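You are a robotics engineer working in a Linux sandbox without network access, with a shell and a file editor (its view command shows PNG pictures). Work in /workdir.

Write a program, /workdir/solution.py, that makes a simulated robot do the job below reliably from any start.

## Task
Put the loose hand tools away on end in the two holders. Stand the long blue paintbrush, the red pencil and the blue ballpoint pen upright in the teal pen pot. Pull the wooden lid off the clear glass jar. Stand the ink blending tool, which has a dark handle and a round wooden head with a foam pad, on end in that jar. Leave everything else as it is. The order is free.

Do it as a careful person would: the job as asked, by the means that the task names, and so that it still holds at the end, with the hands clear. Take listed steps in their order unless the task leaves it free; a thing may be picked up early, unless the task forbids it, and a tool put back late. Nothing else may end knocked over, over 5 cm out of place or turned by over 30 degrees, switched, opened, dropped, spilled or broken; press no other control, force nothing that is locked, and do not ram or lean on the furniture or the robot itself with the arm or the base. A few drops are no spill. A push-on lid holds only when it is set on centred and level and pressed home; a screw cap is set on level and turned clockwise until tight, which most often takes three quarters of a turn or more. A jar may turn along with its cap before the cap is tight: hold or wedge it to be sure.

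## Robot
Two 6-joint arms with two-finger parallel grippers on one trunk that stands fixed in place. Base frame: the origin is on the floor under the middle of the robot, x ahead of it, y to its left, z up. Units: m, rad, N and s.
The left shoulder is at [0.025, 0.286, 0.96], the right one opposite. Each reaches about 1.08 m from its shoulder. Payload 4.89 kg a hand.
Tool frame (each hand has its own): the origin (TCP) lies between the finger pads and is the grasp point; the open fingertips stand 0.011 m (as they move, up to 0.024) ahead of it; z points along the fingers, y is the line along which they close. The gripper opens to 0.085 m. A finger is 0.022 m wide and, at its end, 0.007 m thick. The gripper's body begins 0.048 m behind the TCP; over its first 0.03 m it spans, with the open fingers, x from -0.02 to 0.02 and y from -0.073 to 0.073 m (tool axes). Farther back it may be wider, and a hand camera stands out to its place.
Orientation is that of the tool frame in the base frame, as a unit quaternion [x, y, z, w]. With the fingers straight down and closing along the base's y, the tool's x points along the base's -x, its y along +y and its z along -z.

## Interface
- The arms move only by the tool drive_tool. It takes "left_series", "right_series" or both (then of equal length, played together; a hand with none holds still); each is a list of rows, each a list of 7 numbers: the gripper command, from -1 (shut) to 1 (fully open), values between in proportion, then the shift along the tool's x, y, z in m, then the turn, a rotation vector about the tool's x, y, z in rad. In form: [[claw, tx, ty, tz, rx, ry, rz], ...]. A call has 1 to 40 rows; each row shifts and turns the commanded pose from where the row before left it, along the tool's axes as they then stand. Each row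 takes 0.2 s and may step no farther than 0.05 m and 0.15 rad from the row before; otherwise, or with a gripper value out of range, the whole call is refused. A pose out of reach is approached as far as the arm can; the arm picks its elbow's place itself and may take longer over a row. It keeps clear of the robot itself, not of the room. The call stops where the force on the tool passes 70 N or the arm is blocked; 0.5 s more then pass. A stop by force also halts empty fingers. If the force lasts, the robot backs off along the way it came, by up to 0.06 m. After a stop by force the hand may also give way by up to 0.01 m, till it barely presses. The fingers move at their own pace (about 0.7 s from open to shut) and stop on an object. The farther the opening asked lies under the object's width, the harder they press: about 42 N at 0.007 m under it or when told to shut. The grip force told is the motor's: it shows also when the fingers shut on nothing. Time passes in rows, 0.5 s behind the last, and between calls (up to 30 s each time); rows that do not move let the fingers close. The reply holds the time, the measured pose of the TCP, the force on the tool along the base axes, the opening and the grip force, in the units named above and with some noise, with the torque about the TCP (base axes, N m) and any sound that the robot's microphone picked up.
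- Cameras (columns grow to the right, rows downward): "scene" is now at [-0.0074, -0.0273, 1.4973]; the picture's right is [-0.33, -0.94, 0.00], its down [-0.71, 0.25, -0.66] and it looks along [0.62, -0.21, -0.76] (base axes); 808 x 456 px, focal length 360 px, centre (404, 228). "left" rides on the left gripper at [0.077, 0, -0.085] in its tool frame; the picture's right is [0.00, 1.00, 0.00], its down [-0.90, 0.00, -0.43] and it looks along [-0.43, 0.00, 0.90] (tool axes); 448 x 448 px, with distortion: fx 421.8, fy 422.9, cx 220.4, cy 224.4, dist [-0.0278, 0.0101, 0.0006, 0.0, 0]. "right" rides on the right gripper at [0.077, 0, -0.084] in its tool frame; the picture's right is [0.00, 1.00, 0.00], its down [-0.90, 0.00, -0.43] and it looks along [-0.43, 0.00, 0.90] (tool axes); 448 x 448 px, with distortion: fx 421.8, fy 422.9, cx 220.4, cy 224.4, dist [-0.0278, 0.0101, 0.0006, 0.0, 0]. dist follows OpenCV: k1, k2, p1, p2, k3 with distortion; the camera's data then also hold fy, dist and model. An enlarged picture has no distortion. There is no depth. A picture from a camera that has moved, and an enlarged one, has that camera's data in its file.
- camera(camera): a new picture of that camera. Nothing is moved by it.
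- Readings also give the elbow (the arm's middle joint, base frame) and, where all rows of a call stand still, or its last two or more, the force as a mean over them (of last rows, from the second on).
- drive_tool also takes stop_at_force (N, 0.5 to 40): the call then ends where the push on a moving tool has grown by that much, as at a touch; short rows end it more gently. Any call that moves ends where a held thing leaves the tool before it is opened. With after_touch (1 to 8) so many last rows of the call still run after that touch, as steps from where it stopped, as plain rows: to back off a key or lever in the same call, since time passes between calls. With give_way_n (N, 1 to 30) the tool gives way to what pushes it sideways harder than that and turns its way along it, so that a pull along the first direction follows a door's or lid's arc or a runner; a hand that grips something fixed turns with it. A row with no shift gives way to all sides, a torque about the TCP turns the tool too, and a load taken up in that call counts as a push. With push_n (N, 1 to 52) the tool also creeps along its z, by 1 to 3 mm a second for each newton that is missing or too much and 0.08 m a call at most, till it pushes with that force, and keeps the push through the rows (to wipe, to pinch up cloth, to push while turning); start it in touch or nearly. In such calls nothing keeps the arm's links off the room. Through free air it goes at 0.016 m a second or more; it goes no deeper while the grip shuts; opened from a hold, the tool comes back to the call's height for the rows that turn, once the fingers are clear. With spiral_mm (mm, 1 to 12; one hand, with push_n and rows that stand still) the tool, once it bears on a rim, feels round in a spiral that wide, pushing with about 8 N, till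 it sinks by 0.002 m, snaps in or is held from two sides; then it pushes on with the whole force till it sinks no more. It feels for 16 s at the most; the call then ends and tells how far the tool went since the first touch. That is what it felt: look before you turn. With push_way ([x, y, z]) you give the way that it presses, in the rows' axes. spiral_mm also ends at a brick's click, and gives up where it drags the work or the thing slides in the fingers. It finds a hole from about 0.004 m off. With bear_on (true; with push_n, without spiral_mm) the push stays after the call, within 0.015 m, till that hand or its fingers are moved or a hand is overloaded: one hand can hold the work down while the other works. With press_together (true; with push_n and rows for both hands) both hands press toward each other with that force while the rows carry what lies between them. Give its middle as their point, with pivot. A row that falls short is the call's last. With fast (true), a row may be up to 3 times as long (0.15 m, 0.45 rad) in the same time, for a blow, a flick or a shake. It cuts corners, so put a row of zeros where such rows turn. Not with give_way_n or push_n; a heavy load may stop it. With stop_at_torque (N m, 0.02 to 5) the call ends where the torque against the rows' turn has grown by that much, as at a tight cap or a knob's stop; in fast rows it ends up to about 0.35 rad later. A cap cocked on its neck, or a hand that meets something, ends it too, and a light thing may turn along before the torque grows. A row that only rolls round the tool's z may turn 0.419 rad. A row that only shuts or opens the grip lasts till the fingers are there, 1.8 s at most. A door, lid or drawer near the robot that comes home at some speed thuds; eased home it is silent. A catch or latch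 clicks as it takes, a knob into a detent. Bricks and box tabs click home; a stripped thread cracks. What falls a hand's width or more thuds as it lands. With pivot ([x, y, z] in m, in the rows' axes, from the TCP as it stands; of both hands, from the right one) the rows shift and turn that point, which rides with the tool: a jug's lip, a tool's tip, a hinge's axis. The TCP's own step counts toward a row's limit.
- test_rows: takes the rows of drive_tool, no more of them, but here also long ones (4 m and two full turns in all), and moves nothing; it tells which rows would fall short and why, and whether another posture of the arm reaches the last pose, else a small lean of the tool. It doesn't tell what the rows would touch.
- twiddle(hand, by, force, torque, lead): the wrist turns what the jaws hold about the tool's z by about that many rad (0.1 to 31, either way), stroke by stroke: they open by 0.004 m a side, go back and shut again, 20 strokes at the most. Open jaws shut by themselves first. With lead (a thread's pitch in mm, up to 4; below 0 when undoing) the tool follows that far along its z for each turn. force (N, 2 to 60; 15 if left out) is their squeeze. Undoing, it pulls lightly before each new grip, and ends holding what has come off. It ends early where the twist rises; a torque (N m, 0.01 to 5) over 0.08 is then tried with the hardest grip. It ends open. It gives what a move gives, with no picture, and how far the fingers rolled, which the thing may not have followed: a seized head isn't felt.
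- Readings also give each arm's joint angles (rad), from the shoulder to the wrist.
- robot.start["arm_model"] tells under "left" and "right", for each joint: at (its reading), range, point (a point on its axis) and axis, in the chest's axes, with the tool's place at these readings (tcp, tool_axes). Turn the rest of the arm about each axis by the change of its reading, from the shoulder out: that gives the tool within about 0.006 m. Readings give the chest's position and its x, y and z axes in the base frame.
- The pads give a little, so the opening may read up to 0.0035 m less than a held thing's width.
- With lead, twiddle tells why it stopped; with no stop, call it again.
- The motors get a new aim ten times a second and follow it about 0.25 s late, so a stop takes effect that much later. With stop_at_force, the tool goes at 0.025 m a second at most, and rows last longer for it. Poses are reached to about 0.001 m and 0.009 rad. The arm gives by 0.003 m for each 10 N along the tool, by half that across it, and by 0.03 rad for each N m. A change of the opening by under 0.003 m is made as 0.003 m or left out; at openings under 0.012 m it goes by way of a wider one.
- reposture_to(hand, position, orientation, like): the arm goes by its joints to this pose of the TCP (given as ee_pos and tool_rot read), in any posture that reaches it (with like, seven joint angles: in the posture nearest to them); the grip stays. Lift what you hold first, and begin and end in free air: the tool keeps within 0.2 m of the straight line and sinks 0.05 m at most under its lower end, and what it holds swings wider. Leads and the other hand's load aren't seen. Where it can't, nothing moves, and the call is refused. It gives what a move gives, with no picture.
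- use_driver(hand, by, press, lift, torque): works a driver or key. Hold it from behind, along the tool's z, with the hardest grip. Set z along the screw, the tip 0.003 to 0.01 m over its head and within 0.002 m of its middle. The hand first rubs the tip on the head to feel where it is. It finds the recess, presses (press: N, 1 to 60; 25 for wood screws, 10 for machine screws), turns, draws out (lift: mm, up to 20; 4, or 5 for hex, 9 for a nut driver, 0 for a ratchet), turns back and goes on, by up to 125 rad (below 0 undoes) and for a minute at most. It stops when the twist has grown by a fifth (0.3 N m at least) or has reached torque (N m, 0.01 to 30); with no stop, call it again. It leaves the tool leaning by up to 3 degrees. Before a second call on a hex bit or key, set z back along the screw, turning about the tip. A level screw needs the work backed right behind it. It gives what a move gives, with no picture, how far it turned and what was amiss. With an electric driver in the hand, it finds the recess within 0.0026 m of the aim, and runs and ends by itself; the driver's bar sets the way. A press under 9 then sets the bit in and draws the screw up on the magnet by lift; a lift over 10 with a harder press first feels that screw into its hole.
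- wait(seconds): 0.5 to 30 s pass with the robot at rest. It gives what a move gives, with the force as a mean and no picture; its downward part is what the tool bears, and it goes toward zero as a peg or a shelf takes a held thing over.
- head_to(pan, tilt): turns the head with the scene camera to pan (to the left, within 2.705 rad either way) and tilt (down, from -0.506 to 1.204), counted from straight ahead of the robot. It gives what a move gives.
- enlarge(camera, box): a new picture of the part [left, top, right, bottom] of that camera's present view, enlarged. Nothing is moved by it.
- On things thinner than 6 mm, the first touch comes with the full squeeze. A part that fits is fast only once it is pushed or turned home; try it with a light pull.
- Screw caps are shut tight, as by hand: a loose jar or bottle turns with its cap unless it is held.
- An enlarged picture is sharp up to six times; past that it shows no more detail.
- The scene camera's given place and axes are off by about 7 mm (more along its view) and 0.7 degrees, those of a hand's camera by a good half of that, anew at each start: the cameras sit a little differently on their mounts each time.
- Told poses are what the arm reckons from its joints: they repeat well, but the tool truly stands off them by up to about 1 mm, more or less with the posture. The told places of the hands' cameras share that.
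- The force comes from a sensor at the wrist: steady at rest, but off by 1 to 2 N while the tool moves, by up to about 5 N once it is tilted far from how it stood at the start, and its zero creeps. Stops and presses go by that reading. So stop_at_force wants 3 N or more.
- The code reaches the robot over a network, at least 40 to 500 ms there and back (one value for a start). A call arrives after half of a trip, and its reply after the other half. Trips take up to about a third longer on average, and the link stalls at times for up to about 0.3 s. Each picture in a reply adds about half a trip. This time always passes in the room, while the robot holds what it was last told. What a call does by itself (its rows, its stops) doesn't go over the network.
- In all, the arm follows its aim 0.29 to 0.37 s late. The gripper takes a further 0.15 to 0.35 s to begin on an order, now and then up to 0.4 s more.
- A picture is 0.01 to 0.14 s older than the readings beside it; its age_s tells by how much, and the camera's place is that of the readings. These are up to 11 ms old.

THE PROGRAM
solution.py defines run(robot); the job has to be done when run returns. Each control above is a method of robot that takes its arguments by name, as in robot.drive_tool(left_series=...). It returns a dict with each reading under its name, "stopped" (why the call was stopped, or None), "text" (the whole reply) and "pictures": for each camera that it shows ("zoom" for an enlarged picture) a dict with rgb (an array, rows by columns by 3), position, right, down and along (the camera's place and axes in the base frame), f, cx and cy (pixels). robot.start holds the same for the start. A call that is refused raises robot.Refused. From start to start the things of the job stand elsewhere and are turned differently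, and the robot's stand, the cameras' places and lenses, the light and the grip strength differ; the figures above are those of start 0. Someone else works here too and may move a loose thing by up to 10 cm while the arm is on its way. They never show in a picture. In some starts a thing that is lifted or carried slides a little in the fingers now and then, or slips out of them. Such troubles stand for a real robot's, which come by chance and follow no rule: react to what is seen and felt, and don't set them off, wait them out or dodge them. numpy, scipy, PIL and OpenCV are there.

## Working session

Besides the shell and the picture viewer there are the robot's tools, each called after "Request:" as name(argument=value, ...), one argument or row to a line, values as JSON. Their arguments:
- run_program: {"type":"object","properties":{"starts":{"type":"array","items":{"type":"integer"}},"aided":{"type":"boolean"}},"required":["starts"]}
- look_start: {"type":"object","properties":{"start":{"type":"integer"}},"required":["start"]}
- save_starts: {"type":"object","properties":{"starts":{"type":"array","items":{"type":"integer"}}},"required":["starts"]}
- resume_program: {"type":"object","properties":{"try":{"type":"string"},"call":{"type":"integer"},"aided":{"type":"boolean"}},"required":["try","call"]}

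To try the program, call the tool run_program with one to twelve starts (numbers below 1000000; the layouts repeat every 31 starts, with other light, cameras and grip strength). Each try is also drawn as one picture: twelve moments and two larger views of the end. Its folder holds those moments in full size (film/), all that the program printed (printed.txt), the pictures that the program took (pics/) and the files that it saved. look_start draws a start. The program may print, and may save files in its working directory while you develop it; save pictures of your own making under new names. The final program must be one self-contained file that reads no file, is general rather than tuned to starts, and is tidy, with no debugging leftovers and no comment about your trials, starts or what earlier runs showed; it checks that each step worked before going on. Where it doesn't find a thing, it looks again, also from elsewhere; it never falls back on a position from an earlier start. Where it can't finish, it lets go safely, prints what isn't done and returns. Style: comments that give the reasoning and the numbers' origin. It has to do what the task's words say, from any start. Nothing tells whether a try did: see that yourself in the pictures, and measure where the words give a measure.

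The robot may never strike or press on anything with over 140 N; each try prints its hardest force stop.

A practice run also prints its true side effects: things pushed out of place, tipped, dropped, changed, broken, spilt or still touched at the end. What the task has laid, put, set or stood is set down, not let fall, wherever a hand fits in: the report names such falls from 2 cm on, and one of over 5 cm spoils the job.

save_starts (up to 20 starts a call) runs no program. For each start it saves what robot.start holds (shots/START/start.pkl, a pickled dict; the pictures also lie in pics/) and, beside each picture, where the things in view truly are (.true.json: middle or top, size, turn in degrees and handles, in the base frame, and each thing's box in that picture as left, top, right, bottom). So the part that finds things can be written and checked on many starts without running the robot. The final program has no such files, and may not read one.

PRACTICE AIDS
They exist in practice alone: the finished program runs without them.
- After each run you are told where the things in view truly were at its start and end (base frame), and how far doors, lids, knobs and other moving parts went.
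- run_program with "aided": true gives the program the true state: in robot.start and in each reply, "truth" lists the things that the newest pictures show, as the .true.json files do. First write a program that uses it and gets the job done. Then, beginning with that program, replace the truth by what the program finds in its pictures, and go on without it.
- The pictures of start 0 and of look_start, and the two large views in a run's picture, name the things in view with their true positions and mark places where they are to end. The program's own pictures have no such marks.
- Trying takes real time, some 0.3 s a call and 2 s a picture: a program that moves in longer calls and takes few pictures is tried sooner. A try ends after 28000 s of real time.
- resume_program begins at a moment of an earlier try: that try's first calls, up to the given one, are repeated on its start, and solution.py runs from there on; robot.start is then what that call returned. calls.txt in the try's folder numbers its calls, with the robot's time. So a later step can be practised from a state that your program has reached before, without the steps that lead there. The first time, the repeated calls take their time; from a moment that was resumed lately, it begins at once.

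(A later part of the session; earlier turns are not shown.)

```bash
cd /workdir; cat src/40_vision.py
```

```text
# ---------------------------------------------------------------------------------------------
# Vision. Things are found by laying their known shapes into a picture and scoring the fit.
# ---------------------------------------------------------------------------------------------

WOOD = np.array([190, 143, 86])         # the table's colour in a camera without a cast


def ramp(value, low, high):
    return np.clip((value - low) / (high - low), 0, 1)


def climb(score, start, steps, rounds=14):
    """The peak of a score near a start, by ever finer grids. Returns the place and its score."""
    place, steps = np.array(start, float), np.array(steps, float)
    grid = np.array(list(itertools.product((0, -1, 1, -2, 2), repeat=len(place))))
    for _ in range(rounds):
        scores = score(place + grid * steps)
        best = np.argmax(scores)
        place += grid[best] * steps
        if np.abs(grid[best]).max() < 2:
            steps *= 0.7
    return place, float(scores[best])


def wood_colour(rgb):
    """The colour of the table in a picture that shows much of it. Nothing else as large is as warm."""
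    pixels = rgb[::4, ::4].reshape(-1, 3).astype(float)
    warmth = pixels[:, 0] - pixels[:, 2]
    return np.median(pixels[warmth >= 0.7 * max(np.percentile(warmth, 90), 0)], 0)


class Camera:
    """The geometry of a picture without distortion."""

    def __init__(self, data, shift=(0, 0, 0), turn=(0, 0, 0)):
        """`shift` and `turn` (base axes) correct the place and the axes that the picture tells."""
        self.position = np.add(data["position"], shift)
        self.axes = Rotation.from_rotvec(turn).apply(unit([data["right"], data["down"], data["along"]]))
        self.f, self.centre = data["f"], np.array([data["cx"], data["cy"]])
        self.size = np.array(data["rgb"].shape[1::-1])

    def project(self, points):
        local = (points - self.position) @ self.axes.T
        return self.f * local[..., :2] / np.maximum(local[..., 2:], 1e-3) + self.centre

    def shows(self, points):
        pixels = self.project(points)
        return np.all((pixels >= 1) & (pixels < self.size - 1), -1)

    def pixel_size(self, points):
        return np.linalg.norm(points - self.position, axis=-1) / self.f


class Picture(Camera):
    """A picture, split into layers that tell from 0 to 1 how well each pixel has a colour."""

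    def __init__(self, data, wood, shift=(0, 0, 0), turn=(0, 0, 0)):
        """`wood` is the table's colour in this camera. It takes the camera's colour cast out."""
        super().__init__(data, shift, turn)
        rgb = np.ascontiguousarray(data["rgb"])
        if data.get("dist") is not None:
            ideal = np.array([[self.f, 0, self.centre[0]], [0, self.f, self.centre[1]], [0, 0, 1]])
            lens = ideal.copy()
            lens[1, 1] = data.get("fy", self.f)
            rgb = cv2.undistort(rgb, lens, np.array(data["dist"], float), None, ideal)
        self.rgb = cv2.GaussianBlur((rgb * WOOD / wood).astype(np.float32), (0, 0), 0.7)
        r, g, b = np.moveaxis(self.rgb, -1, 0)

        def over(first, second):
            return (first - second) / (first + second + 20)     # 20 calms the grain in the dark

        # The wood in this very picture sets the scale of brightness, and its hue is the mark for
        # the lid's. Glare adds white, which leaves this hue as it is.
        hue = cv2.GaussianBlur(g - b, (0, 0), 1) / np.maximum(cv2.GaussianBlur(r - b, (0, 0), 1), 10)
        self.wood = (over(r, b) > 0.2) & (hue > 0.4) & (hue < 0.8) & (r > 110)
        top = self.wood & (r - b > 70)          # the floor is wood too, but duller
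        wood_hue, wood_red = (np.median(hue[top]), np.median(r[top])) if top.sum() > 500 else (0.55, WOOD[0])
        self.light = self.rgb.max(-1) / wood_red
        saturation = np.ptp(self.rgb, axis=-1) / (self.rgb.max(-1) + 10)
        blue = ramp(over(b, r), -0.02, 0.12) * ramp(over(b, g), 0.0, 0.08)
        dark = ramp(self.light, 0.55, 0.35)
        self.layers = np.stack([
            blue,
            ramp(hue, 0.42, 0.3) * np.maximum(ramp(over(r, g), 0.2, 0.3), ramp((r - g) / wood_red, 0.13, 0.2)),
            dark,
            ramp(saturation, 0.42, 0.25),
            ramp(over(g, r), 0.02, 0.1) * ramp(over(b, g), 0.1, 0.05) * ramp(g / wood_red, 0.68, 0.55),
            ramp(hue - wood_hue, 0.015, 0.05) * ramp(hue - wood_hue, 0.2, 0.15) * ramp(over(r, b), 0.15, 0.22),
            np.maximum(blue, dark),         # the ink tool's handle looks black where it mirrors the wood
            np.ones_like(r)])

    def sample(self, stack, layer, points):
        """The values at these points in space, each from its layer of a stack; 0 out of view."""
        pixels = np.rint(self.project(points)).astype(int)
        inside = np.clip(pixels, 0, self.size - 1)
        return stack[layer, inside[..., 1], inside[..., 0]] * np.all(inside == pixels, -1)

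    def hide(self, outline):
        """Count what lies within the outline of these points as out of view."""
        hull = cv2.convexHull(np.clip(self.project(outline), -9999, 9999).astype(np.int32))
        for layer in self.layers:
            cv2.fillConvexPoly(layer, hull, 0)

    def erase(self, tool, line):
        """Take a tool's colour out of the picture, so that no other tool is found there."""
        ends = tool.points(line, 2)
        width = (2 * tool.girth + 0.005) / self.pixel_size(ends[1])
        first, last = np.clip(self.project(ends), -9999, 9999).astype(int).tolist()
        for layer in (tool.colour, NAVY):
            cv2.line(self.layers[layer], first, last, 0, int(np.clip(width, 1, 200)))


def rod_stencil(tool, spacing):
    """Each band of colour on the rod's near side and not beside it; the main colour nowhere else."""
    for along in np.arange(spacing / 2 - 0.012, tool.length + 0.012, spacing):
        radius = tool.radius(along)
        layer, weight = next((band[2:] for band in tool.bands if band[0] <= along < band[1]), (None, 0))
        if layer != tool.colour:
            yield along, radius, 0, 0, tool.colour, -1
        for side in (-1, 1) if weight else ():
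            yield along, 0.87 * radius, 0.5 * side * radius, 0, layer, weight / 2
            yield along, 0, side * (radius + 0.0025), 0, layer, -weight / 2


def ink_stencil(tool):
    """The round bulb, the neck, and the dark edge of the foam under the light head, from any side."""
    bulb = tool.radius(tool.grip)
    for angle in circle(12):
        across, up = np.sin(angle), np.cos(angle)
        yield tool.grip, 0, (bulb - 0.002) * across, (bulb - 0.002) * up, NAVY, 0.6
        yield tool.grip, 0, bulb / 2 * across, bulb / 2 * up, BLUE, 0.3
        if up > -0.6:
            yield tool.grip, 0, (bulb + 0.003) * across, (bulb + 0.003) * up, NAVY, -1
    for along, side in itertools.product(np.arange(0.036, 0.057, 0.004), (-1, 1)):
        yield along, 0, side * (tool.radius(along) - 0.002), 0, NAVY, 0.5
        yield along, 0, side * (tool.radius(along) + 0.003), 0, NAVY, -0.5
    for angle in np.linspace(-0.9, 0.9, 7):
        toward, aside = tool.girth * np.cos(angle), tool.girth * np.sin(angle)
        for along, weight in ((0.002, 0.7), (0.0045, 0.7), (0.013, -0.7), (0.02, -0.7)):
            yield along, toward, aside, 0, DARK, weight


@functools.cache
def stencil(tool, spacing):
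    """Test points round a tool, each with the layer that it is read from and its weight.

    A point is given by its distances along the tool, out toward the camera, sideways, and square
    to the line of sight toward the tool's top.
    """
    rows = np.array(list(ink_stencil(tool) if tool is INK else rod_stencil(tool, spacing)))
    return rows[:, :4], rows[:, 4].astype(int), rows[:, 5]


def tool_fit(picture, tool, lines, spacing=0.002, part=(-1, 1)):
    """How well the tool is seen on each of these lines; 1 is a perfect match.

    Only the `part` between two distances from its foot counts. What is out of view
    counts a little against a line, so that a whole view beats a glimpse.
    """
    places, layer, weight = stencil(tool, spacing)
    weight = weight * (places[:, 0] > part[0]) * (places[:, 0] < part[1])
    foot, axis = np.broadcast_arrays(lines.foot, lines.axis)
    sight = unit(picture.position - tool.middle(lines))
    side = unit(np.cross(axis, sight))
    points = foot[..., None, :] + places @ np.stack([axis, np.cross(side, axis), side, np.cross(sight, side)], -2)
    wanted = np.maximum(weight, 0)
    in_view = picture.sample(picture.layers, IN_VIEW, points) @ wanted
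    return picture.sample(picture.layers, layer, points) @ weight / (0.7 * in_view + 0.3 * wanted.sum())


def find_lying(picture, tool, low, high):
    """The best line for a tool that lies between two corners of the table, and its score."""
    points = table_grid(low, high, 0.003).reshape(-1, 3) + tool.girth * UP
    seeds = points[picture.sample(picture.layers, tool.colour, points) > 0.5]
    if not len(seeds):
        return None, 0.0
    seeds = seeds[::len(seeds) // 600 + 1]

    # First the direction in which the colour runs on from each seed, as a narrow streak.
    yaws = np.arange(60) * np.pi / 60
    streak = np.linspace(-0.024, 0.024, 9)[:, None, None] * heading(yaws)
    beside = (tool.girth + 0.003) * heading(yaws + np.pi / 2)
    strength = sum(weight * picture.sample(picture.layers, tool.colour,
                                           seeds[:, None, None] + streak + side * beside).mean(1)
                   for side, weight in ((0, 1), (-1, -0.5), (1, -0.5)))
    picked = []
    for index in np.argsort(-strength.max(1)):
        if len(picked) < 20 and all(flat_distance(seeds[index], seeds[other]) > 0.015 for other in picked):
            picked.append(index)

    # Then the whole tool along each such streak, either way round.
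    def score(places, spacing=0.002):
        return tool_fit(picture, tool, tool.lying(on_table(places), places[..., 2]), spacing)

    tries = []
    for index in picked:
        yaw = yaws[np.argmax(strength[index])] + np.add.outer([0, np.pi], [-0.04, 0, 0.04]).reshape(-1, 1)
        middles = seeds[index] + (tool.length / 2 - np.arange(*tool.bands[0][:2], 0.005))[:, None] * heading(yaw)
        middles[..., 2] = yaw
        for places in middles.reshape(2, -1, 3):
            scores = score(places, 0.006)
            tries.append((scores.max(), places[np.argmax(scores)]))
    tries.sort(key=lambda entry: -entry[0])
    place, best = max((climb(score, place, (0.0015, 0.0015, 0.015)) for _, place in tries[:4]),
                      key=lambda entry: entry[1])
    return tool.lying(on_table(place), place[2]), best


def silhouette(picture, centres, bottom, top):
    """The outline of upright cans as the camera sees it, between two heights over the table.

    Returns points (14 along the base's near side, 6 up, 22 along the top's far side, 6 down), the
    outward direction at each and its share of the outline's length.
    """
    sight = picture.position - centres
    half = np.arccos(np.minimum(CAN_RADIUS / np.linalg.norm(sight[..., :2], axis=-1, keepdims=True), 1))
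    near, far, upward = np.linspace(-1, 1, 14), np.linspace(-1, 1, 22), np.linspace(bottom, top, 8)[1:-1]
    ends = half * np.ones(len(upward))
    angles = np.concatenate([half * near, ends, np.pi + (np.pi - half) * far, -ends], -1)
    heights = np.concatenate([0 * near + bottom, upward, 0 * far + top, upward[::-1]])
    points = centres[..., None, :] + CAN_RADIUS * heading(azimuth_of(sight)[..., None] + angles)
    points += heights[:, None] * UP
    outward = np.cross(np.roll(points, -1, -2) - np.roll(points, 1, -2), picture.position - points)
    length = np.linalg.norm(outward, axis=-1)
    return points, unit(outward), length / length.sum(-1, keepdims=True)


def can_fit(picture, centres, layer, bottom, top, sure=None):
    """How well a colour fills the outline of an upright can and ends there.

    If the colour may fade toward the base, it has to show only from the height `sure` up.
    """
    def mean(points, share):
        return dot(picture.sample(picture.layers, layer, points), share)

    core = centres[..., None, :] + top * UP
    blur = 2 * picture.pixel_size(core)[..., None]          # an edge reaches two pixels to each side
    points, outward, share = silhouette(picture, centres, sure or bottom, top)
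    inside = sum(mean(where, share) for where in (points - blur * outward, points - 2 * blur * outward,
                                                  (points + core) / 2))
    points, outward, share = silhouette(picture, centres, bottom, top)
    return inside / 3 - sum(mean(points + out * blur * outward, share) for out in (1, 2)) / 2


def glass_fit(picture, centres):
    """How much of the clear jar's outline is a little darker inside than outside.

    The glass takes 0.1 to 0.4 of the light where it is seen at a glancing angle: at the sides, and
    from above at the rim. The wood's grain steps both ways and so cancels out.
    """
    points, outward, share = silhouette(picture, centres, 0, HEIGHT["jar"])
    steep = unit(picture.position - centres)[..., 2:] ** 4
    share = share * (np.repeat([1, 1.5, 0, 1.5], [14, 6, 22, 6]) + steep * np.repeat([0, 1, 0], [20, 22, 6]))
    total = 0
    for out, inward in ((0.0015, 0.0015), (0.003, 0.0045)):
        outer, inner = (picture.sample(picture.light[None], 0, points + by * outward) for by in (out, -inward))
        taken = 1 - inner / np.maximum(outer, 0.01)
        total = total + dot(np.clip(taken / 0.12, -1, 1) * ramp(taken, 0.55, 0.4), share)
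    return total / (2 * share.sum(-1))


def find_centre(picture, fit, low, high, step=0.004):
    """The point between two corners of the table at which a fit is best, and its score."""
    grid = table_grid(low, high, step)
    scores = np.zeros(grid.shape[:2])
    for row, centres, seen in zip(scores, grid, picture.shows(grid + 0.05 * UP)):
        row[seen] = fit(picture, centres[seen])
    peaks = np.flatnonzero(scores == ndimage.maximum_filter(scores, 7))
    peaks = peaks[np.argsort(-scores.ravel()[peaks])[:3]]
    place, best = max((climb(lambda places: fit(picture, on_table(places)), start[:2], (step / 3, step / 3), 10)
                       for start in grid.reshape(-1, 3)[peaks]), key=lambda entry: entry[1])
    return on_table(place), best


def find_standing(picture, tool, low, high):
    """The best line for a tool that stands on the table between two corners, and its score."""
    foot, best = find_centre(picture, lambda picture, feet: tool_fit(picture, tool, Line(feet, UP), 0.004), low, high)
    return Line(foot, UP), best


def find_again(picture, tool, line):
    """The line of a tool that is expected on this one, from a view of part of it, and its score."""
    if stands(line):
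        return find_standing(picture, tool, line.foot - 0.012, line.foot + 0.012)
    middle, yaw = tool.middle(line), azimuth_of(line.axis)

    def lines(places):
        return tool.lying(middle + places[..., :1] * heading(yaw + np.pi / 2), yaw + places[..., 1])

    places = np.stack(combinations(np.arange(-0.012, 0.0121, 0.002), np.arange(-0.09, 0.1, 0.03)), -1)
    start = places[np.argmax(tool_fit(picture, tool, lines(places)))]
    place, best = climb(lambda places: tool_fit(picture, tool, lines(places)), start, (0.001, 0.01), 8)
    return lines(place), best


def find_held(picture, tool, pose, expected, part):
    """The line of a held tool in the hand's frame, and its score, from the part that the fingers leave free.

    Between the flat pads it can only slide along them and swing about their closing direction.
    """
    grip = dot(0.01 * UP - expected.foot, expected.axis)
    across = np.cross([0, 1, 0], expected.axis)

    def local(places):
        slide, shift, swing = np.moveaxis(places[..., None], -2, 0)
        axis = np.cos(swing) * expected.axis + np.sin(swing) * across
        return Line(tool.point(expected, grip) + shift * across - (grip + slide) * axis, axis)

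    def score(places, spacing=0.002):
        fit = tool_fit(picture, tool, line_to_base(pose, local(places)), spacing, part)
        # Small slides are likelier. The brush's thin foot is easily missed and must not pass for one.
        return fit - 10 * np.abs(places[..., 0]) - 3 * np.abs(places[..., 1])

    places = np.stack(combinations(np.linspace(-0.024, 0.024, 13), np.linspace(-0.009, 0.009, 7),
                                   np.linspace(-0.7, 0.7, 57)), -1)
    place, best = climb(score, places[np.argmax(score(places, 0.006))], (0.002, 0.0015, 0.01))
    return local(place), best


def find_upright(picture, tool, centre, expected):
    """The line of a tool that stands in the holder at this centre, and its score."""
    height = HEIGHT[tool.holder]
    part = (height, 1) if tool.holder == "pot" else (-1, 1)      # the pot hides the lower part

    def lines(places):
        foot = on_table(centre[:2] + places[..., :2]) + FLOOR * UP
        return Line(foot, unit(on_table(centre[:2] + places[..., 2:]) + height * UP - foot))

    def score(places, spacing=0.002):
        found = lines(places)
        at_floor, at_rim = np.linalg.norm(places[..., :2], axis=-1), np.linalg.norm(places[..., 2:], axis=-1)
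        fit = tool_fit(picture, tool, found, spacing, part) - 30 * np.maximum(np.maximum(at_floor, at_rim) - BORE, 0)
        # One view leaves the depth open. Of equal fits, take the one nearest to how the tool was
        # left, and a rod that rests on the rim.
        loose = np.maximum(BORE - tool.girth - 0.003 - at_rim, 0) * (tool.holder == "pot")
        return fit - 0.15 * angle_between(found.axis, expected.axis) - 2 * flat_distance(found.foot, expected.foot) - 3 * loose

    feet, tops = (np.arange(-0.036, 0.037, step) for step in (0.009, 0.004))
    places = np.array(list(itertools.product(feet, feet, tops, tops)))
    places = places[np.maximum(np.hypot(*places.T[:2]), np.hypot(*places.T[2:])) < BORE + 0.002]
    place, best = climb(score, places[np.argmax(score(places, 0.006))], (0.003, 0.003, 0.0015, 0.0015), 8)
    return lines(place), best


def grain(picture, grid, seen, fine):
    """The wood's grain on a grid of the table at even contrast, and where there is wood to be seen."""
    pixels = picture.project(grid).astype(np.float32)
    wood = cv2.erode(picture.wood.astype(np.float32), np.ones((7, 7)), borderValue=0)
    seen = seen * cv2.remap(wood, pixels, None, cv2.INTER_NEAREST)
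    shade = cv2.remap(np.log(picture.rgb[..., 1:].sum(-1) + 10), pixels, None, cv2.INTER_LINEAR)

    def mean(image, blur):
        return cv2.GaussianBlur(image * seen, (0, 0), blur) / (cv2.GaussianBlur(seen, (0, 0), blur) + 1e-4)

    band = mean(shade, fine) - mean(shade, 4 * fine)
    return np.dstack([band / np.sqrt(mean(band ** 2, 12) + 1e-5), seen])


def find_mount(views, grid):
    """How a hand's camera sits: the shift and the turn (tool axes) that bring the table's grain
    into line in all views, and how well it then agrees, from 0 to 1.

    Each view is a picture, the hand's rotation and a mask of the grid, whose step is 0.001 m.
    """
    told_error = np.array([[0.004], [0.007]])       # m and rad; the unknowns are in these units
    points = grid[::2, ::2]

    def laid_over(unknowns, grains):
        layers = []
        for (picture, rotation, _), image in zip(views, grains):
            shift, turn = (unknowns.reshape(2, 3) * told_error) @ rotation.T
            rays = (points - picture.position - shift) @ Rotation.from_rotvec(turn).as_matrix()
            told = picture.position + rays * (TABLE - picture.position[2]) / rays[..., 2:]
            cells = ((told - grid[0, 0]) / 0.001)[..., [1, 0]].astype(np.float32)
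            layers.append(cv2.remap(image, cells, None, cv2.INTER_LINEAR))
        values, seen = np.moveaxis(layers, -1, 0)
        return values, seen > 0.99

    def agreement(unknowns, grains):
        values, seen = laid_over(unknowns, grains)
        values, pairs = values * seen, np.sum(seen.sum(0) ** 2) - seen.sum()
        return (np.sum(values.sum(0) ** 2) - np.sum(values ** 2)) / (pairs + 1000)

    def differences(unknowns, grains, seen):
        values = laid_over(unknowns, grains)[0]
        # The unknowns themselves are added, to keep near 0 what the views leave open.
        return np.append((values - (values * seen).sum(0) / np.maximum(seen.sum(0), 1))[seen], 4 * unknowns)

    coarse, fine = ([grain(picture, grid, mask, blur) for picture, _, mask in views] for blur in (3, 1.2))
    starts = [np.array([x, y, 0, 0, 0, 0]) for x, y in itertools.product(np.linspace(-3, 3, 9), repeat=2)]
    unknowns = max(starts, key=lambda start: agreement(start, coarse))
    for grains in [coarse] * 5 + [fine] * 7:                    # steps of Gauss and Newton
        seen = laid_over(unknowns, grains)[1]
        slopes = [(differences(unknowns + step, grains, seen) - differences(unknowns - step, grains, seen)) / 0.1
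                  for step in 0.05 * np.eye(6)]
        unknowns = unknowns - np.linalg.lstsq(np.transpose(slopes), differences(unknowns, grains, seen))[0]
    return unknowns.reshape(2, 3) * told_error, agreement(unknowns, fine)
```

```bash
cd /workdir; cat src/50_plan.py
```

```text
# ---------------------------------------------------------------------------------------------
# Plans. Each lists the ways to do a step, drops those out of reach or too tight, and takes the
# cheapest. A cost of 1 is about one joint at its limit, or a bare touch with something.
# ---------------------------------------------------------------------------------------------

EMPTY = np.zeros((0, 4))
HOVER = 0.045           # the hand takes its last look from this height over a tool
TILTS = (0.0, -0.3, 0.3, -0.6, 0.6)     # of a hand that picks a tool up; more would bring its body to the table
LIFT = 0.018            # the jar is carried just clear of the lying rods, which are 0.01 m thick
SIDE_RUN = 0.09         # the side hand starts this far back, with its fingertips clear of the jar
PULL = 0.035            # the lid's plug is 0.01 m long
TAKE_RUN = 0.075        # a hand that takes a tool over starts this far back, clear of its top

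# The heights of the fingertips when a hand takes a can from above. On the closed jar they stay
# 0.003 m above the glass.
TIP_HEIGHT = {"lid": HEIGHT["closed jar"] - LID_RIM + 0.003, "jar": HEIGHT["jar"] - 0.022}

# A grip on a lying tool, `along` from its foot and tilted toward that.
Pinch = namedtuple("Pinch", "hand along tilt flip")
Taking = namedtuple("Taking", "hand hold roll")
Handover = namedtuple("Handover", "pinch offer taking")
Insertion = namedtuple("Insertion", "cost above down leaned away choice")
Opening = namedtuple("Opening", "top_hand grip way side")


def working_opening(tool, along):
    """The opening with which the fingers go round a tool: 0.012 m to spare on either side."""
    return 2 * tool.radius(along) + 0.024


def release_opening(tool):
    """In the jar there is room for only 0.004 m a side."""
    return 2 * tool.radius(tool.grip) + (0.008 if tool.holder == "jar" else 0.022)


def pick_pose(tool, line, pinch):
    """The hand on a lying tool, with the pads' lowest corner 0.001 m over the table."""
    point = tool.point(line, pinch.along)
    pose = reaching(point, azimuth_of(-line.axis), pinch.tilt, pinch.flip)
    # A tilted pad meets the tool as far from its lower edge as from its end.
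    inset = (point[2] - TABLE - 0.001) / (np.cos(pinch.tilt) + abs(np.sin(pinch.tilt)))
    pose = shifted(pose, (PAD_HALF_WIDTH - inset) * np.sign(pinch.tilt) * pinch.flip * pose[:3, 0])
    return backed(pose, tip_ahead(2 * tool.radius(pinch.along)) - inset)


def deep_hold(tool, slant):
    """The line of a tool, in the hand's frame, that crosses the middle of the pads at this angle."""
    axis = -np.array([np.sin(slant), 0, np.cos(slant)])
    return Line((tip_ahead(2 * tool.radius(tool.grip)) - tool.depth) * UP - tool.grip * axis, axis)


def holding(line, held, roll):
    """The hand that has a tool on this line, given its line in the hand's frame.

    `roll` turns the hand about the tool; at 0 the fingers close along a level line.
    """
    level, roll = unit(np.cross(UP + [1e-6, 0, 0], line.axis)), np.asarray(roll)[..., None]
    across = np.cos(roll) * level + np.sin(roll) * np.cross(line.axis, level)
    closing = np.cross(held.axis, np.cross([0, 1, 0], held.axis))
    return make_pose(line.foot, across, line.axis) @ np.linalg.inv(make_pose(held.foot, closing, held.axis))


def can_pose(centre, what, azimuth, tilt, flip):
    return backed(reaching(centre + TIP_HEIGHT[what] * UP, azimuth, tilt, flip), tip_ahead(2 * CAN_RADIUS))


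class Planner:
    """Chooses hands, grips and places."""

    def __init__(self, rig):
        self.rig, self.room = rig, rig.room
        self.whim = 0.0         # chance in the costs, so that a step that failed is tried another way

    def rate(self, hand, stages, least=0.008, **how):
        """The cost of moves, each given by the same stages; infinite where one is not possible."""
        q, gap = self.rig.assess(hand, np.stack(np.broadcast_arrays(*stages), -3), **how)
        gap = gap.min(-1)
        cost = self.rig.arms[hand].strain(q).max(-1) + np.clip(1 - gap / 0.03, 0, 1) ** 2
        cost = cost + self.whim * self.rig.random.random(gap.shape)
        unwound = np.ptp(q[..., 5], axis=-1) < np.pi    # the last joint cannot pass its limit
        return np.where((gap >= least) & unwound, cost, np.inf)

    def effort(self, hand, poses, near=None):
        """A small cost for turning the joints far from where they are, or from another pose."""
        arm = self.rig.arms[hand]
        start = self.rig.joints(hand) if near is None else arm.inverse(near)[0]
        return 0.1 * np.abs(arm.inverse(poses)[0] - start).max(-1)

    def viewpoint(self, hand, points, distances, slants, ignore=(), extra=None):
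        """The cost and the pose for the hand's camera to look at these points.

        `slants` are the angles of the line of sight from straight down. `extra` adds a cost for
        the lines of sight.
        """
        azimuth, slant, distance, flip = combinations(circle(24), slants, distances, (1, -1))
        sight = np.sin(slant)[:, None] * heading(azimuth) - np.cos(slant)[:, None] * UP
        eye = (points.min(0) + points.max(0)) / 2 - distance[:, None] * sight
        poses = reaching(eye, azimuth, slant + flip * SQUINT, flip)
        poses = shifted(poses, -poses[:, :3, :3] @ CAMERA_PLACE)
        cost = self.rate(hand, [poses], 0.025, opening=FULL_OPENING) + self.effort(hand, poses) + 0.5 * slant
        usable = np.flatnonzero(np.isfinite(cost))
        if not len(usable):
            return np.inf, None
        share = np.linspace(0.03, 0.9, 24)[:, None, None]
        rays = points + share * (eye[usable, None, None] - points)
        centres, radii = self.rig.body(OTHER[hand], loaded=False)
        blocked = self.room.things_gap(rays, ignore) < 0.005
        blocked |= np.any(np.linalg.norm(rays[..., None, :] - centres, axis=-1) < radii + 0.005, -1)
        cost = cost[usable] + 6 * blocked.any(1).mean(-1) + distance[usable]
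        if extra:
            cost += extra(sight[usable])
        return cost.min(), poses[usable[np.argmin(cost)]]

    def leanings(self, tool):
        """For 12 directions of leaning a rod in the pot: the best place for its foot, the turn and a cost.

        It is leaned until it nearly rests on the rim, best away from the robot. Its foot goes a
        little beyond the middle, or it would roll round the rim, and aside from the other rods.
        """
        pot, inside = self.room.cans["pot"], self.room.inside("pot")
        back, aside = combinations((0.003, 0.009, 0.016), np.linspace(-0.018, 0.018, 7))
        toward = heading(circle(12))[:, None]
        across = np.cross(UP, toward)
        foot = pot.centre + FLOOR * UP - back[:, None] * toward + aside[:, None] * across
        lean = np.arctan((np.sqrt((BORE - tool.girth) ** 2 - aside ** 2) + back - 0.002) / (pot.height - FLOOR))
        cost = 0.15 * (1 - toward[..., 0]) + 8 * back + 12 * np.abs(aside)
        others = [name for name in [*self.room.cans, *self.room.tools] if name not in inside]
        for angle in (0 * lean[:, None], lean[:, None] / 2, lean[:, None]):
            points = tool.points(Line(foot, np.cos(angle) * UP + np.sin(angle) * toward), 40)
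            gap = self.room.things_gap(points, others) - tool.radius(np.linspace(0, tool.length, 40))
            cost = cost + 0.5 * np.clip(1 - gap.min(-1) / 0.008, 0, 2) ** 2
        best = np.arange(12), np.argmin(cost, 1)
        return foot[best], (lean[:, None] * across)[best], cost[best]

    def insertion(self, hand, tool, held, near=None, choice=None):
        """The cheapest way to stand a held tool in its holder. An earlier choice stays while it is good."""
        holder = self.room.cans[tool.holder]
        if tool.holder == "jar":
            # The fingers reach into the jar too. It is they that have to be in its middle.
            roll, offset = combinations(circle(24), (0, 0.003, 0.006))
            toward = unit(holding(Line(holder.centre, UP), held, roll)[:, :3, 2] * [1, 1, 0])
            foot, lean, cost = holder.centre + FLOOR * UP + offset[:, None] * toward, 0 * toward, offset
        else:
            roll, index = combinations(circle(24), np.arange(12))
            foot, lean, cost = (values[index] for values in self.leanings(tool))
        down = holding(Line(foot, UP), held, roll)
        leaned = turned(down, lean, foot)
        inside = map(self.room.tools.get, self.room.inside(tool.holder))
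        tops = [other.point(line, other.length)[2] for other, line in inside]
        above = shifted(down, (max([TABLE + holder.height] + tops) + 0.025 - TABLE) * UP)
        away = shifted(down, TAKE_RUN * UP) if tool.holder == "jar" else backed(leaned, TAKE_RUN)
        cost = cost + self.rate(hand, [above, down, leaned, away], 0.001, load=EMPTY,
                                opening=release_opening(tool), ignore=[tool.name], other=False)
        if near is not None:
            cost = cost + self.effort(hand, above, near)
        best = choice if choice is not None and cost[choice] < cost.min() + 0.6 + self.whim else np.argmin(cost)
        return Insertion(cost[best], above[best], down[best], leaned[best], away[best], best)

    def free_lines(self, tool, heights, rises):
        """Lines over the bare strip, with the foot at these heights and rising at these angles."""
        spots = self.room.spots(0.05)
        index, yaw, height, rise = combinations(np.arange(len(spots)), circle(12), heights, rises)
        axis = np.cos(rise)[:, None] * heading(yaw) + np.sin(rise)[:, None] * UP
        foot = spots[index] - tool.length / 2 * axis * [1, 1, 0] + (tool.girth + height)[:, None] * UP
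        points = tool.points(Line(foot, axis), 6)
        free = np.all(self.room.things_gap(points, [tool.name]) > tool.girth + 0.02, -1)
        free &= np.all((points[..., 0] > self.room.edge + 0.04) & (points[..., 0] < self.room.back), -1)
        return part_of(Line(foot, axis), free)

    def rate_round(self, hand, tool, along, stages, **how):
        """The cost of moves with the open fingers round a tool, wherever the other arm is."""
        return self.rate(hand, stages, opening=working_opening(tool, along), load=EMPTY, ignore=[tool.name],
                         other=False, **how)

    def pinches(self, tool, line):
        """The ways to pick a lying tool up, each with its cost, the cheapest first."""
        options = []
        for pinch in itertools.starmap(Pinch, itertools.product(HANDS, tool.pinches, TILTS, (1, -1))):
            pose = pick_pose(tool, line, pinch)
            cost = self.rate_round(pinch.hand, tool, pinch.along, [shifted(pose, HOVER * UP), pose], low=True)
            if np.isfinite(cost):
                options.append((cost + abs(pinch.tilt) + 15 * abs(pinch.along - tool.pinches[0]), pinch))
        return sorted(options)

    def takings(self, hand, tool, lines, rolls):
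        """The ways to take a tool deep from these lines and on to its holder, each with its poses and costs."""
        options = []
        for hold in (deep_hold(tool, slant) for slant in tool.slants):
            onward = self.insertion(hand, tool, hold).cost
            for roll in rolls if np.isfinite(onward) else ():
                poses = holding(lines, hold, roll)
                cost = self.rate_round(hand, tool, tool.grip, [backed(poses, TAKE_RUN), poses])
                options.append((Taking(hand, hold, roll), poses, onward + cost))
        return options

    def taking(self, tool, line):
        """How to take a tool that stands on the table, or None."""
        options = [option for hand in HANDS for option in self.takings(hand, tool, line, circle(12))]
        taking, _, cost = min(options, key=lambda option: option[2], default=(None, None, np.inf))
        return taking if np.isfinite(cost) else None

    def offers(self, tool, line, pinch, lines):
        """The poses in which a hand offers a tool on these lines, and the costs; a slip would drop it from there."""
        pick, middles = pick_pose(tool, line, pinch), tool.middle(lines)
        poses = holding(lines, line_to_local(pick, line), np.pi * (pinch.flip < 0))
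        way = 1.5 * flat_distance(middles, tool.middle(line)) + 2.5 * self.effort(pinch.hand, poses, pick)
        return poses, (self.rate_round(pinch.hand, tool, pinch.along, [backed(poses, HOVER), poses])
                       + way + 4 * (middles[:, 2] - TABLE))

    def handover(self, tool, line):
        """How one hand picks a lying tool up and the other takes it from there, or None.

        The table leaves the fingertips only 0.003 m of a rod to pinch, too little for a safe
        carry. So that grip is used for a short, low way, and the other hand's deep one for the rest.
        """
        lines = self.free_lines(tool, (0.035, 0.09), (0.0, 0.4, 0.8))
        pinches = [(cost, pinch) for cost, pinch in self.pinches(tool, line) if tool.grip - pinch.along > 0.05]
        best = np.inf, None
        for giver in HANDS:
            own = [(cost, pinch) for cost, pinch in pinches if pinch.hand == giver][:8]
            options = self.takings(OTHER[giver], tool, lines, circle(4)) if own else []
            if not options:
                continue
            takings, takes, take_costs = zip(*options)
            offers, offer_costs = zip(*(self.offers(tool, line, pinch, lines) for _, pinch in own))
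            offers, takes = np.array(offers), np.array(takes)
            costs = (np.array([[cost] for cost, _ in own]) + offer_costs)[:, None] + take_costs
            # Last, the two arms have to keep clear of each other.
            order = np.argsort(costs, axis=None)[:min(np.isfinite(costs).sum(), 6000)]
            for start in range(0, len(order), 300):
                giving, taking, index = np.unravel_index(order[start:start + 300], costs.shape)
                total = costs[giving, taking, index]
                if total[0] >= best[0]:
                    break
                offer, take = offers[giving, index], takes[taking, index]
                gap = self.between_arms(giver, [offer, backed(offer, HOVER)], [take, backed(take, TAKE_RUN)],
                                        working_opening(tool, tool.pinches[0]))
                total = np.where(gap > 0.008, total + np.clip(1 - gap / 0.03, 0, 1) ** 2, np.inf)
                pick = np.argmin(total)
                if total[pick] < best[0]:
                    best = total[pick], Handover(own[giving[pick]][1], offer[pick], takings[taking[pick]])
        return best[1]

    def laying(self, hand, tool, held):
        """A pose in which the hand has its tool on a free part of the table, as flat as can be, or None."""
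        lines = self.free_lines(tool, (0.0,), (0.0, 0.25, 0.6, 1.0, np.pi / 2))
        rise = lines.axis[:, 2] * ((lines.axis[:, 2] < 0.99) | (tool is not INK))       # it stands by itself
        crowding = np.clip(1 - self.room.free_radius(tool.points(lines, 6)).min(-1) / 0.08, 0, 1)
        poses = np.concatenate([holding(lines, held, roll) for roll in (0, np.pi)])
        cost = (np.tile(4 * rise + 2 * crowding, 2) + 2.5 * self.effort(hand, poses)
                + self.rate(hand, [shifted(poses, HOVER * UP), poses], low=True))
        return poses[np.argmin(cost)] if np.isfinite(cost).any() else None

    def top_grips(self, hand, centre, what):
        """Poses that take the jar or its lid from above, and their costs, the cheapest first."""
        azimuth, tilt, flip = combinations(circle(18), (0.0, 0.25, 0.5), (1, -1))
        poses = can_pose(centre, what, azimuth, tilt, flip)
        cost = self.rate_top(hand, poses) + tilt + np.where((tilt == 0) & (flip == -1), np.inf, 0)
        order = [index for index in np.argsort(cost) if np.isfinite(cost[index])]
        return poses[order], cost[order]

    def rate_top(self, hand, poses):
        return self.rate(hand, [backed(poses, 0.085), shifted(poses, PULL * UP), poses],
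                         opening=FULL_OPENING, load=EMPTY, ignore=["jar"], other=False)

    def jar_way(self, hand, grip, start, goal):
        """The corners of a low way for the jar, which keeps its turn, or None."""
        if flat_distance(start, goal) < 0.001:
            return [start]
        vias = np.vstack([(start + goal) / 2, self.room.spots(0.025)])
        share = np.linspace(0, 1, 20)[:, None]
        ways = np.concatenate([start + share * (vias[:, None] - start), vias[:, None] + share * (goal - vias[:, None])], 1)
        rods = [name for name, (tool, line) in self.room.tools.items() if tool.points(line)[:, 2].max() < TABLE + 0.008]
        room = self.room.free_radius(ways, ["jar"] + rods) - CAN_RADIUS
        need = np.minimum(0.015, np.minimum(room[:, :1], room[:, -1:]) - 0.002)
        over_rods = np.mean(self.room.free_radius(ways, ["jar"]) - CAN_RADIUS < need, 1)
        cost = flat_distance(vias, start) + flat_distance(vias, goal) + over_rods - np.minimum(room, 0.04).mean(1)
        usable = np.flatnonzero(np.all(room >= need, 1))
        for index in usable[np.argsort(cost[usable])][:12]:
            poses = shifted(grip, ways[index] - start + LIFT * UP)
            if np.isfinite(self.rate(hand, list(poses), opening=FULL_OPENING, load=EMPTY, ignore=["jar"], other=False)):
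                return [start, vias[index], goal]
        return None

    def opening(self):
        """How to open the jar: one hand takes the lid from above, the other the glass from the side.

        If both cannot get at it where it stands, the upper hand first carries it between them.
        """
        home = self.room.cans["jar"].centre
        spots = self.room.spots(0.025)
        room = self.room.free_radius(spots, ["jar"]) - CAN_RADIUS
        spots, room = np.vstack([home, spots[room > 0.015]]), np.append(1, room[room > 0.015])
        carrying = np.where(np.arange(len(spots)), 0.6, 0) + flat_distance(spots, home) + np.clip(1 - room / 0.04, 0, 1) / 2
        index, azimuth, tilt = combinations(np.arange(len(spots)), circle(24), (1.31, 1.2))
        sides = backed(reaching(spots[index] + 0.047 * UP, azimuth, tilt), 0.005)
        best = np.inf, None
        for top_hand in HANDS:
            side_hand = OTHER[top_hand]
            grips, grip_cost = self.top_grips(top_hand, home, "lid")
            if not len(grips):
                continue
            costs = carrying[index] + self.rate(side_hand, [backed(sides, SIDE_RUN), sides],
                                                opening=FULL_OPENING, ignore=["jar"], other=False)
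            for choice in np.argsort(costs)[:150]:
                if costs[choice] + grip_cost[0] >= best[0]:
                    break
                spot, side = spots[index[choice]], sides[choice]
                tops = shifted(grips, spot - home)
                gap = self.between_arms(top_hand, [tops, shifted(tops, PULL * UP)], [side, backed(side, SIDE_RUN)])
                total = costs[choice] + grip_cost + self.rate_top(top_hand, tops) + np.clip(1 - gap / 0.03, 0, 1) ** 2
                total[gap < 0.004] = np.inf
                pick = np.argmin(total)
                way = self.jar_way(top_hand, grips[pick], home, spot) if total[pick] < best[0] else None
                if way:
                    best = total[pick], Opening(top_hand, grips[pick], way, side)
        return best[1]

    def between_arms(self, hand, stages, other_stages, opening=FULL_OPENING):
        """The least gap between the arms, each in any of its stages, for stacks of such moves."""
        def body(name, poses):
            arm = self.rig.arms[name]
            centres, radii = arm.spheres(arm.inverse(np.stack(poses, -3))[0], gripper_spheres(opening))
            return centres.reshape(*centres.shape[:-3], -1, 3), np.tile(radii, len(poses))

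        return spheres_gap(*body(hand, stages), *body(OTHER[hand], other_stages))

    def lid_rest(self, hand, grip, start, keep_free):
        """A pose for laying the lid on the table, well away from all else, or None.

        `grip` is the hand's pose when the lid is on the jar at `start`.
        """
        spots = self.room.spots(0.03)
        room = np.minimum(self.room.free_radius(spots), self.room.things_gap(spots + 0.005 * UP) - 0.01)
        apart = self.room.things_gap(spots + 0.005 * UP)
        for a, b in zip(keep_free, keep_free[1:]):
            lane = segment_distance(spots, a, b) - CAN_RADIUS
            room, apart = np.minimum(room, lane), np.minimum(apart, lane)
        usable = np.flatnonzero(room > CAN_RADIUS + 0.012)
        index, turn = combinations(usable, (0, -0.7, 0.7, -1.4, 1.4))
        drop = HEIGHT["closed jar"] - HEIGHT["lid"]
        poses = shifted(turned(grip, turn[:, None] * UP, start), spots[index] - start - drop * UP)
        cost = (self.rate(hand, [shifted(poses, 0.06 * UP), poses], low=True, opening=FULL_OPENING, load=EMPTY)
                + 3 * np.clip(1 - apart[index] / 0.14, 0, 1) ** 2 + 2.5 * flat_distance(spots[index], start)
                + 0.1 * np.abs(turn))
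        return poses[np.argmin(cost)] if np.isfinite(cost).any() else None

    def jar_move(self, start, goal):
        """The hand, its grip and the way for carrying the jar, or None."""
        options = []
        for hand in HANDS:
            grips, cost = self.top_grips(hand, start, "jar" if self.room.jar_is_open() else "lid")
            if len(grips):
                cost = cost + self.rate_top(hand, shifted(grips, goal - start)) + self.effort(hand, grips)
                options += [(cost[index], hand, grips[index]) for index in np.flatnonzero(np.isfinite(cost))]
        for _, hand, grip in sorted(options, key=lambda option: option[0])[:20]:
            way = self.jar_way(hand, grip, start, goal)
            if way:
                return hand, grip, way
        return None
```

```bash
cd /workdir; cat src/60_eyes.py
```

```text
# ---------------------------------------------------------------------------------------------
# Looking. The head surveys the table; the hands' cameras measure what is about to be touched.
# ---------------------------------------------------------------------------------------------

# How each can is seen, and the least score that counts. The thresholds, here and for the tools,
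# lie midway between the fits of the real things and the best fits anywhere else on the table.
# The pot's glossy wall mirrors the table up to about 0.07 m.
CAN_FITS = {
    "pot": (functools.partial(can_fit, layer=TEAL, bottom=0, top=HEIGHT["pot"], sure=0.07), 0.42),
    "closed jar": (functools.partial(can_fit, layer=LID_WOOD, bottom=HEIGHT["jar"], top=HEIGHT["closed jar"]), 0.5),
    "lid": (functools.partial(can_fit, layer=LID_WOOD, bottom=HEIGHT["lid"] - LID_RIM, top=HEIGHT["lid"]), 0.5),
    "jar": (glass_fit, 0.62)}
LEAST_TOOL_FIT = 0.55
LEAST_PART_FIT = 0.4        # for a tool that is partly hidden, by the fingers or by its holder

TABLE_MIDDLE, ANYWHERE = np.array([0.8, -0.12, TABLE]), 2.0
TOOL_NAMED = {tool.name: tool for tool in TOOLS}


def corners(centre, reach, height):
    return centre + np.array(list(itertools.product((-reach, reach), (-reach, reach), (0, height))))


class Eyes:
    """Takes the pictures and keeps the room up to date."""

    def __init__(self, rig, planner):
        self.rig, self.planner, self.robot, self.room = rig, planner, rig.robot, rig.room
        self.mount = {}                 # the measured shift and turn of each hand's camera (tool axes)
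        self.woods = defaultdict(list)  # the table's colour in each picture of each camera
        self.head = None                # the scene camera's geometry
        self.head_shift = None          # the measured error in its place
        self.lid_pulled = False         # until then, the jar is found by its lid

    def develop(self, camera, data, *corrections):
        """Each camera's first pictures are of the bare table, and most later ones show much of it."""
        self.woods[camera].append(wood_colour(data["rgb"]))
        return Picture(data, np.median(self.woods[camera], 0), *corrections)

    def snap(self, hand):
        shift, turn = self.mount.get(hand, np.zeros((2, 3))) @ self.rig.pose(hand)[:3, :3].T
        return self.develop(hand, self.robot.camera(camera=hand)["pictures"][hand], shift, turn)

    def zoom(self, points):
        """An enlarged picture from the head that shows these points."""
        if self.head is None:
            self.rig.reading = self.robot.head_to(pan=-0.1, tilt=0.8)
            self.head = Camera(self.robot.camera(camera="scene")["pictures"]["scene"])
        pixels, size = self.head.project(points), self.head.size
        half = size / 2 * np.clip(np.max(np.ptp(pixels, axis=0) / size), 1 / 6, 1)
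        middle = np.clip((pixels.min(0) + pixels.max(0)) / 2, half, size - half)
        box = [int(value) for value in (*(middle - half), *(middle + half))]
        data = self.robot.enlarge(camera="scene", box=box)["pictures"]["zoom"]
        return self.develop("scene", data, 0 if self.head_shift is None else self.head_shift)

    # ----- Reading pictures

    def fit_can(self, pictures, kind, near, reach):
        """The centre of a can within reach of a point, or None."""
        fit, least = CAN_FITS[kind]
        taken = [can.centre for name, can in self.room.cans.items() if name not in kind]

        def score(picture, centres):
            return fit(picture, centres) * np.prod([flat_distance(centres, other) > 0.06 for other in taken], 0)

        centre, best = max((find_centre(picture, score, *self.room.region(near, reach)) for picture in pictures),
                           key=lambda entry: entry[1])
        return centre if best >= least else None

    def spot_can(self, pictures, name, near, reach):
        """Like fit_can; for the jar it also notes whether the lid is on."""
        if name == "jar" and self.lid_pulled and "lid" not in self.room.cans:
            self.lid_pulled = self.fit_can(pictures, "closed jar", self.room.cans["jar"].centre, 0.015) is None
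        closed = name == "jar" and not self.lid_pulled
        centre = self.fit_can(pictures, "closed jar" if closed else name, near, reach)
        if centre is not None:
            self.room.put_can(name, centre, closed)
        return centre

    def spot_tools(self, pictures, near, reach):
        """The lines of the tools that are loose within reach of a point, by name.

        Three of them are blue. The surest fit goes first and claims its pixels.
        """
        def claim(tool, line):
            for picture in pictures:
                picture.erase(tool, line)

        def best_fit(tool):
            finders = [find_lying] + [find_standing] * (tool.holder == "jar")
            region = self.room.region(near, reach)
            return max((find(picture, tool, *region) for picture in pictures for find in finders),
                       key=lambda entry: entry[1])

        for picture, can in itertools.product(pictures, self.room.cans.values()):
            picture.hide(silhouette(picture, can.centre, 0, can.height)[0])
        placed = self.room.inside("pot") + self.room.inside("jar")
        for name in placed:
            claim(*self.room.tools[name])
        fits, found = {tool: best_fit(tool) for tool in TOOLS if tool.name not in placed}, {}
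        while fits:
            tool = max(fits, key=lambda tool: fits[tool][1])
            line, score = fits.pop(tool)
            if score < LEAST_TOOL_FIT:
                break
            found[tool.name] = line
            claim(tool, line)
            for other, (other_line, _) in fits.items():
                if other_line is not None and flat_distance(other.middle(other_line), tool.middle(line)) < 0.15:
                    fits[other] = best_fit(other)
        return found

    def spot(self, picture, name, near, reach):
        """Find a thing within reach of a point and enter it in the room. Returns its middle, or None."""
        if name not in TOOL_NAMED:
            return None if self.spot_can([picture], name, near, reach) is None else self.middle(name)
        line = self.spot_tools([picture], near, reach).get(name)
        if line is None:
            return None
        self.room.tools[name] = TOOL_NAMED[name], line
        return self.middle(name)

    def middle(self, name):
        if name in self.room.tools:
            tool, line = self.room.tools[name]
            return tool.middle(line)
        if name in self.room.cans:
            return self.room.cans[name].centre + 0.75 * self.room.cans[name].height * UP
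        return None

    # ----- From the head

    def measure_strip(self, picture):
        """Find the table's front edge, and where the bare wood behind it ends."""
        grid = table_grid((0.45, -0.4), (1.1, 0.1), 0.002)
        # Against the top, the floor is 0.35 as light and the table's front face 0.7.
        first = int(np.argmax(np.median(picture.sample(picture.light[None], 0, grid), 1) > 0.85))
        self.room.edge = grid[first, 0, 0]
        covered = np.mean(picture.sample(picture.wood[None], 0, grid), 1) < 0.4
        covered[:first + 60] = False
        self.room.back = grid[np.argmax(covered) if covered.any() else -1, 0, 0] - 0.015

    def survey(self):
        """Look the whole table over. The arms have to be parked."""
        tiles = [self.zoom(corners(TABLE_MIDDLE + [0, side * 0.38, 0], 0.3, 0.0)) for side in (-1, 0, 1)]
        self.measure_strip(tiles[1])
        for name in ("pot", "jar", "lid"):
            known = self.room.cans.get(name)
            if name == "lid" and not self.lid_pulled:
                continue
            # The head sees places up to 0.02 m off. Within that, a can stays where it was measured.
            if known is None or self.spot_can(tiles, name, known.centre, 0.03) is None:
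                self.spot_can(tiles, name, TABLE_MIDDLE, ANYWHERE)
            elif flat_distance(self.room.cans[name].centre, known.centre) < 0.02:
                self.room.put_can(name, known.centre, name == "jar" and not self.lid_pulled)
        for name, line in self.spot_tools(tiles, TABLE_MIDDLE, ANYWHERE).items():
            self.room.tools[name] = TOOL_NAMED[name], line

    def align(self):
        """Calibrate both hands' cameras, and the head's against them by the place of the pot."""
        for hand in HANDS:
            if hand not in self.mount:
                self.calibrate(hand)
                self.rig.park(hand)
        before = self.room.cans.get("pot")
        self.inspect("pot")
        self.rig.park_both()
        centre = self.room.cans["pot"].centre
        after = self.fit_can([self.zoom(corners(centre, 0.2, 0.1))], "pot", centre, 0.06)
        if after is None or before is None or flat_distance(after, before.centre) > 0.01:
            raise Trouble("the pot did not stay in its place")
        self.head_shift = centre - after
        self.room.cans = {"pot": self.room.cans["pot"]}

    # ----- From the hands

    def aim(self, hands, points, distances, slants, ignore=(), extra=None):
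        """Bring one of these hands to where its camera shows the points. Returns which, or None."""
        options = [(*self.planner.viewpoint(hand, points, distances, slants, ignore, extra), hand) for hand in hands]
        _, pose, hand = min(options, key=lambda option: option[0])
        if pose is None:
            return None
        if OTHER[hand] in hands:
            self.rig.park(OTHER[hand])
        self.rig.asked[hand] = FULL_OPENING
        self.rig.travel(hand, pose)
        return hand

    def calibrate(self, hand):
        """Measure how a hand's camera sits, from six looks all round a bare part of the table."""
        spots = self.room.spots(0.02)
        cans = [can.centre for can in self.room.cans.values()]
        apart = np.min([flat_distance(spots, centre) for centre in cans] + [np.full(len(spots), 0.2)], 0)
        handy = np.array([self.room.edge + 0.14, 0.7 * self.rig.arms[hand].base[1]])
        spot = spots[np.argmax(2 * apart - flat_distance(spots, handy))]
        grid = table_grid((self.room.edge + 0.02, spot[1] - 0.22), (self.room.back, spot[1] + 0.22), 0.001)
        views = []
        for index, azimuth in enumerate(circle(6) + 0.5):
            if self.aim([hand], corners(spot, 0.05, 0.02), [(0.27, 0.4)[index % 2]], (SQUINT, 0.6),
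                        extra=lambda sights: -3 * unit(sights[:, :2]) @ heading(azimuth)[:2]):
                picture = self.snap(hand)
                # The jar and its lid have the wood's colour too, but do not lie in its plane.
                rays = (picture.position - grid) / (picture.position[2] - TABLE)
                clear = [flat_distance(grid + height * rays, centre) > 0.075
                         for centre in cans for height in (0, 0.055, 0.11)]
                views.append((picture, self.rig.pose(hand)[:3, :3], np.all(clear, 0).astype(np.float32)))
        mount, agreement = find_mount(views, grid) if len(views) > 2 else (None, 0)
        if agreement < 0.3:
            raise Trouble(f"the {hand} camera's views of the table do not agree")
        self.mount[hand] = mount

    def inspect(self, name, hands=HANDS):
        """Measure a thing from close by. If it is not where it was, search the table for it."""
        known = self.middle(name)
        sweep = list(table_grid((self.room.edge + 0.12, -0.62), (self.room.edge + 0.5, 0.5), 0.26).reshape(-1, 3))
        sweep.sort(key=lambda point: flat_distance(point, TABLE_MIDDLE if known is None else known))
        for _ in range(16):
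            if known is not None:
                tool, line = self.room.tools.get(name, (None, None))
                points = tool.points(line) if tool else corners(on_table(known), 0.03, HEIGHT["pot"])
                distance = 0.16 + 0.75 * tool.length if tool else 0.27
                # A standing tool shows its colours only from the side.
                slants = (0.8, 1.0) if tool and stands(line) else (SQUINT, 0.15, 0.6, 0.85)
                hand = self.aim(hands, points, (distance, distance + 0.08), slants, [name] + self.room.inside(name))
                near = known
            elif sweep:
                near = sweep.pop(0)
                hand = self.aim(hands, corners(near, 0.1, 0.02), (0.42, 0.5), (0.15, SQUINT, 0.6, 0.85))
            else:
                break
            close = known is not None
            known = self.spot(self.snap(hand), name, near, 0.2) if hand else None
            if close and known is not None and flat_distance(known, near) < 0.04:
                return
        self.room.tools.pop(name, None)
        raise Trouble(f"the {name} was not found")

    def sides(self, hands, points, distances, ignore, extra=None):
        """Pictures of these points from the side: from the hands, each from a new direction, and the head."""
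        used = []

        def cost(sights):
            repeats = sum(np.clip(1 - angle_between(sights, sight), 0, 1) for sight in used)
            return 3 * repeats + (extra(sights) if extra else 0)

        for _ in range(3):
            hand = self.aim(hands, points, distances, (0.9, 1.1, 1.3), ignore, cost)
            if hand:
                picture = self.snap(hand)
                used.append(points.mean(0) - picture.position)
                yield picture
        yield self.zoom(np.vstack([points - 0.1, points + 0.1]))

    def watch(self, hand, tool, held):
        """Find the holder, and the tool that a hand holds over it. Returns its line in that hand's frame."""
        pose, holder = self.rig.pose(hand), self.room.cans[tool.holder]
        free = tool.grip - tool.depth - 0.005       # this much of it is out of the fingers
        points = np.vstack([tool.point(line_to_base(pose, held), np.linspace(0, free - 0.01, 8)),
                            corners(holder.centre, 0.025, holder.height)])
        # It swings between the pads, which shows only from the side that they close along.
        for picture in self.sides([OTHER[hand]], points, (0.42, 0.5), [tool.holder] + self.room.inside(tool.holder),
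                                  lambda sights: 3 * (1 - np.abs(sights @ pose[:3, 1]))):
            centre = self.fit_can([picture], tool.holder, holder.centre, 0.12)
            if centre is None:
                continue
            if flat_distance(centre, self.room.cans[tool.holder].centre) > 0.008:    # else it is known better from above
                self.room.put_can(tool.holder, centre)
            for name in self.room.inside(tool.holder):
                picture.erase(*self.room.tools[name])
            seen, score = find_held(picture, tool, pose, held, (-1, free))
            if score >= LEAST_PART_FIT:
                return seen
        raise Trouble(f"the {tool.name} and the {tool.holder} were not both seen")

    def check_holder(self, holder, hands=HANDS):
        """See that the tools entered as standing in a holder do, and strike out those that do not."""
        doubted = sorted(self.room.inside(holder), key=lambda name: -TOOL_NAMED[name].length)
        if not doubted:
            return
        centre = self.room.cans[holder].centre
        points = np.vstack([corners(centre, 0.025, HEIGHT[holder])]
                           + [tool.points(line) for tool, line in map(self.room.tools.get, doubted)])
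        for picture in self.sides(hands, points, (0.34, 0.42), [holder] + doubted):
            for name in sorted(self.room.inside(holder), key=lambda name: -TOOL_NAMED[name].length):
                tool, expected = self.room.tools[name]
                line, score = find_upright(picture, tool, centre, expected)
                if score >= LEAST_PART_FIT:
                    picture.erase(tool, line)
                    if name in doubted:
                        self.room.tools[name] = tool, line
                        doubted.remove(name)
            if not doubted:
                return
        for name in doubted:
            del self.room.tools[name]
        raise Trouble(f"the {' and the '.join(doubted)} was not seen in the {holder}")
```

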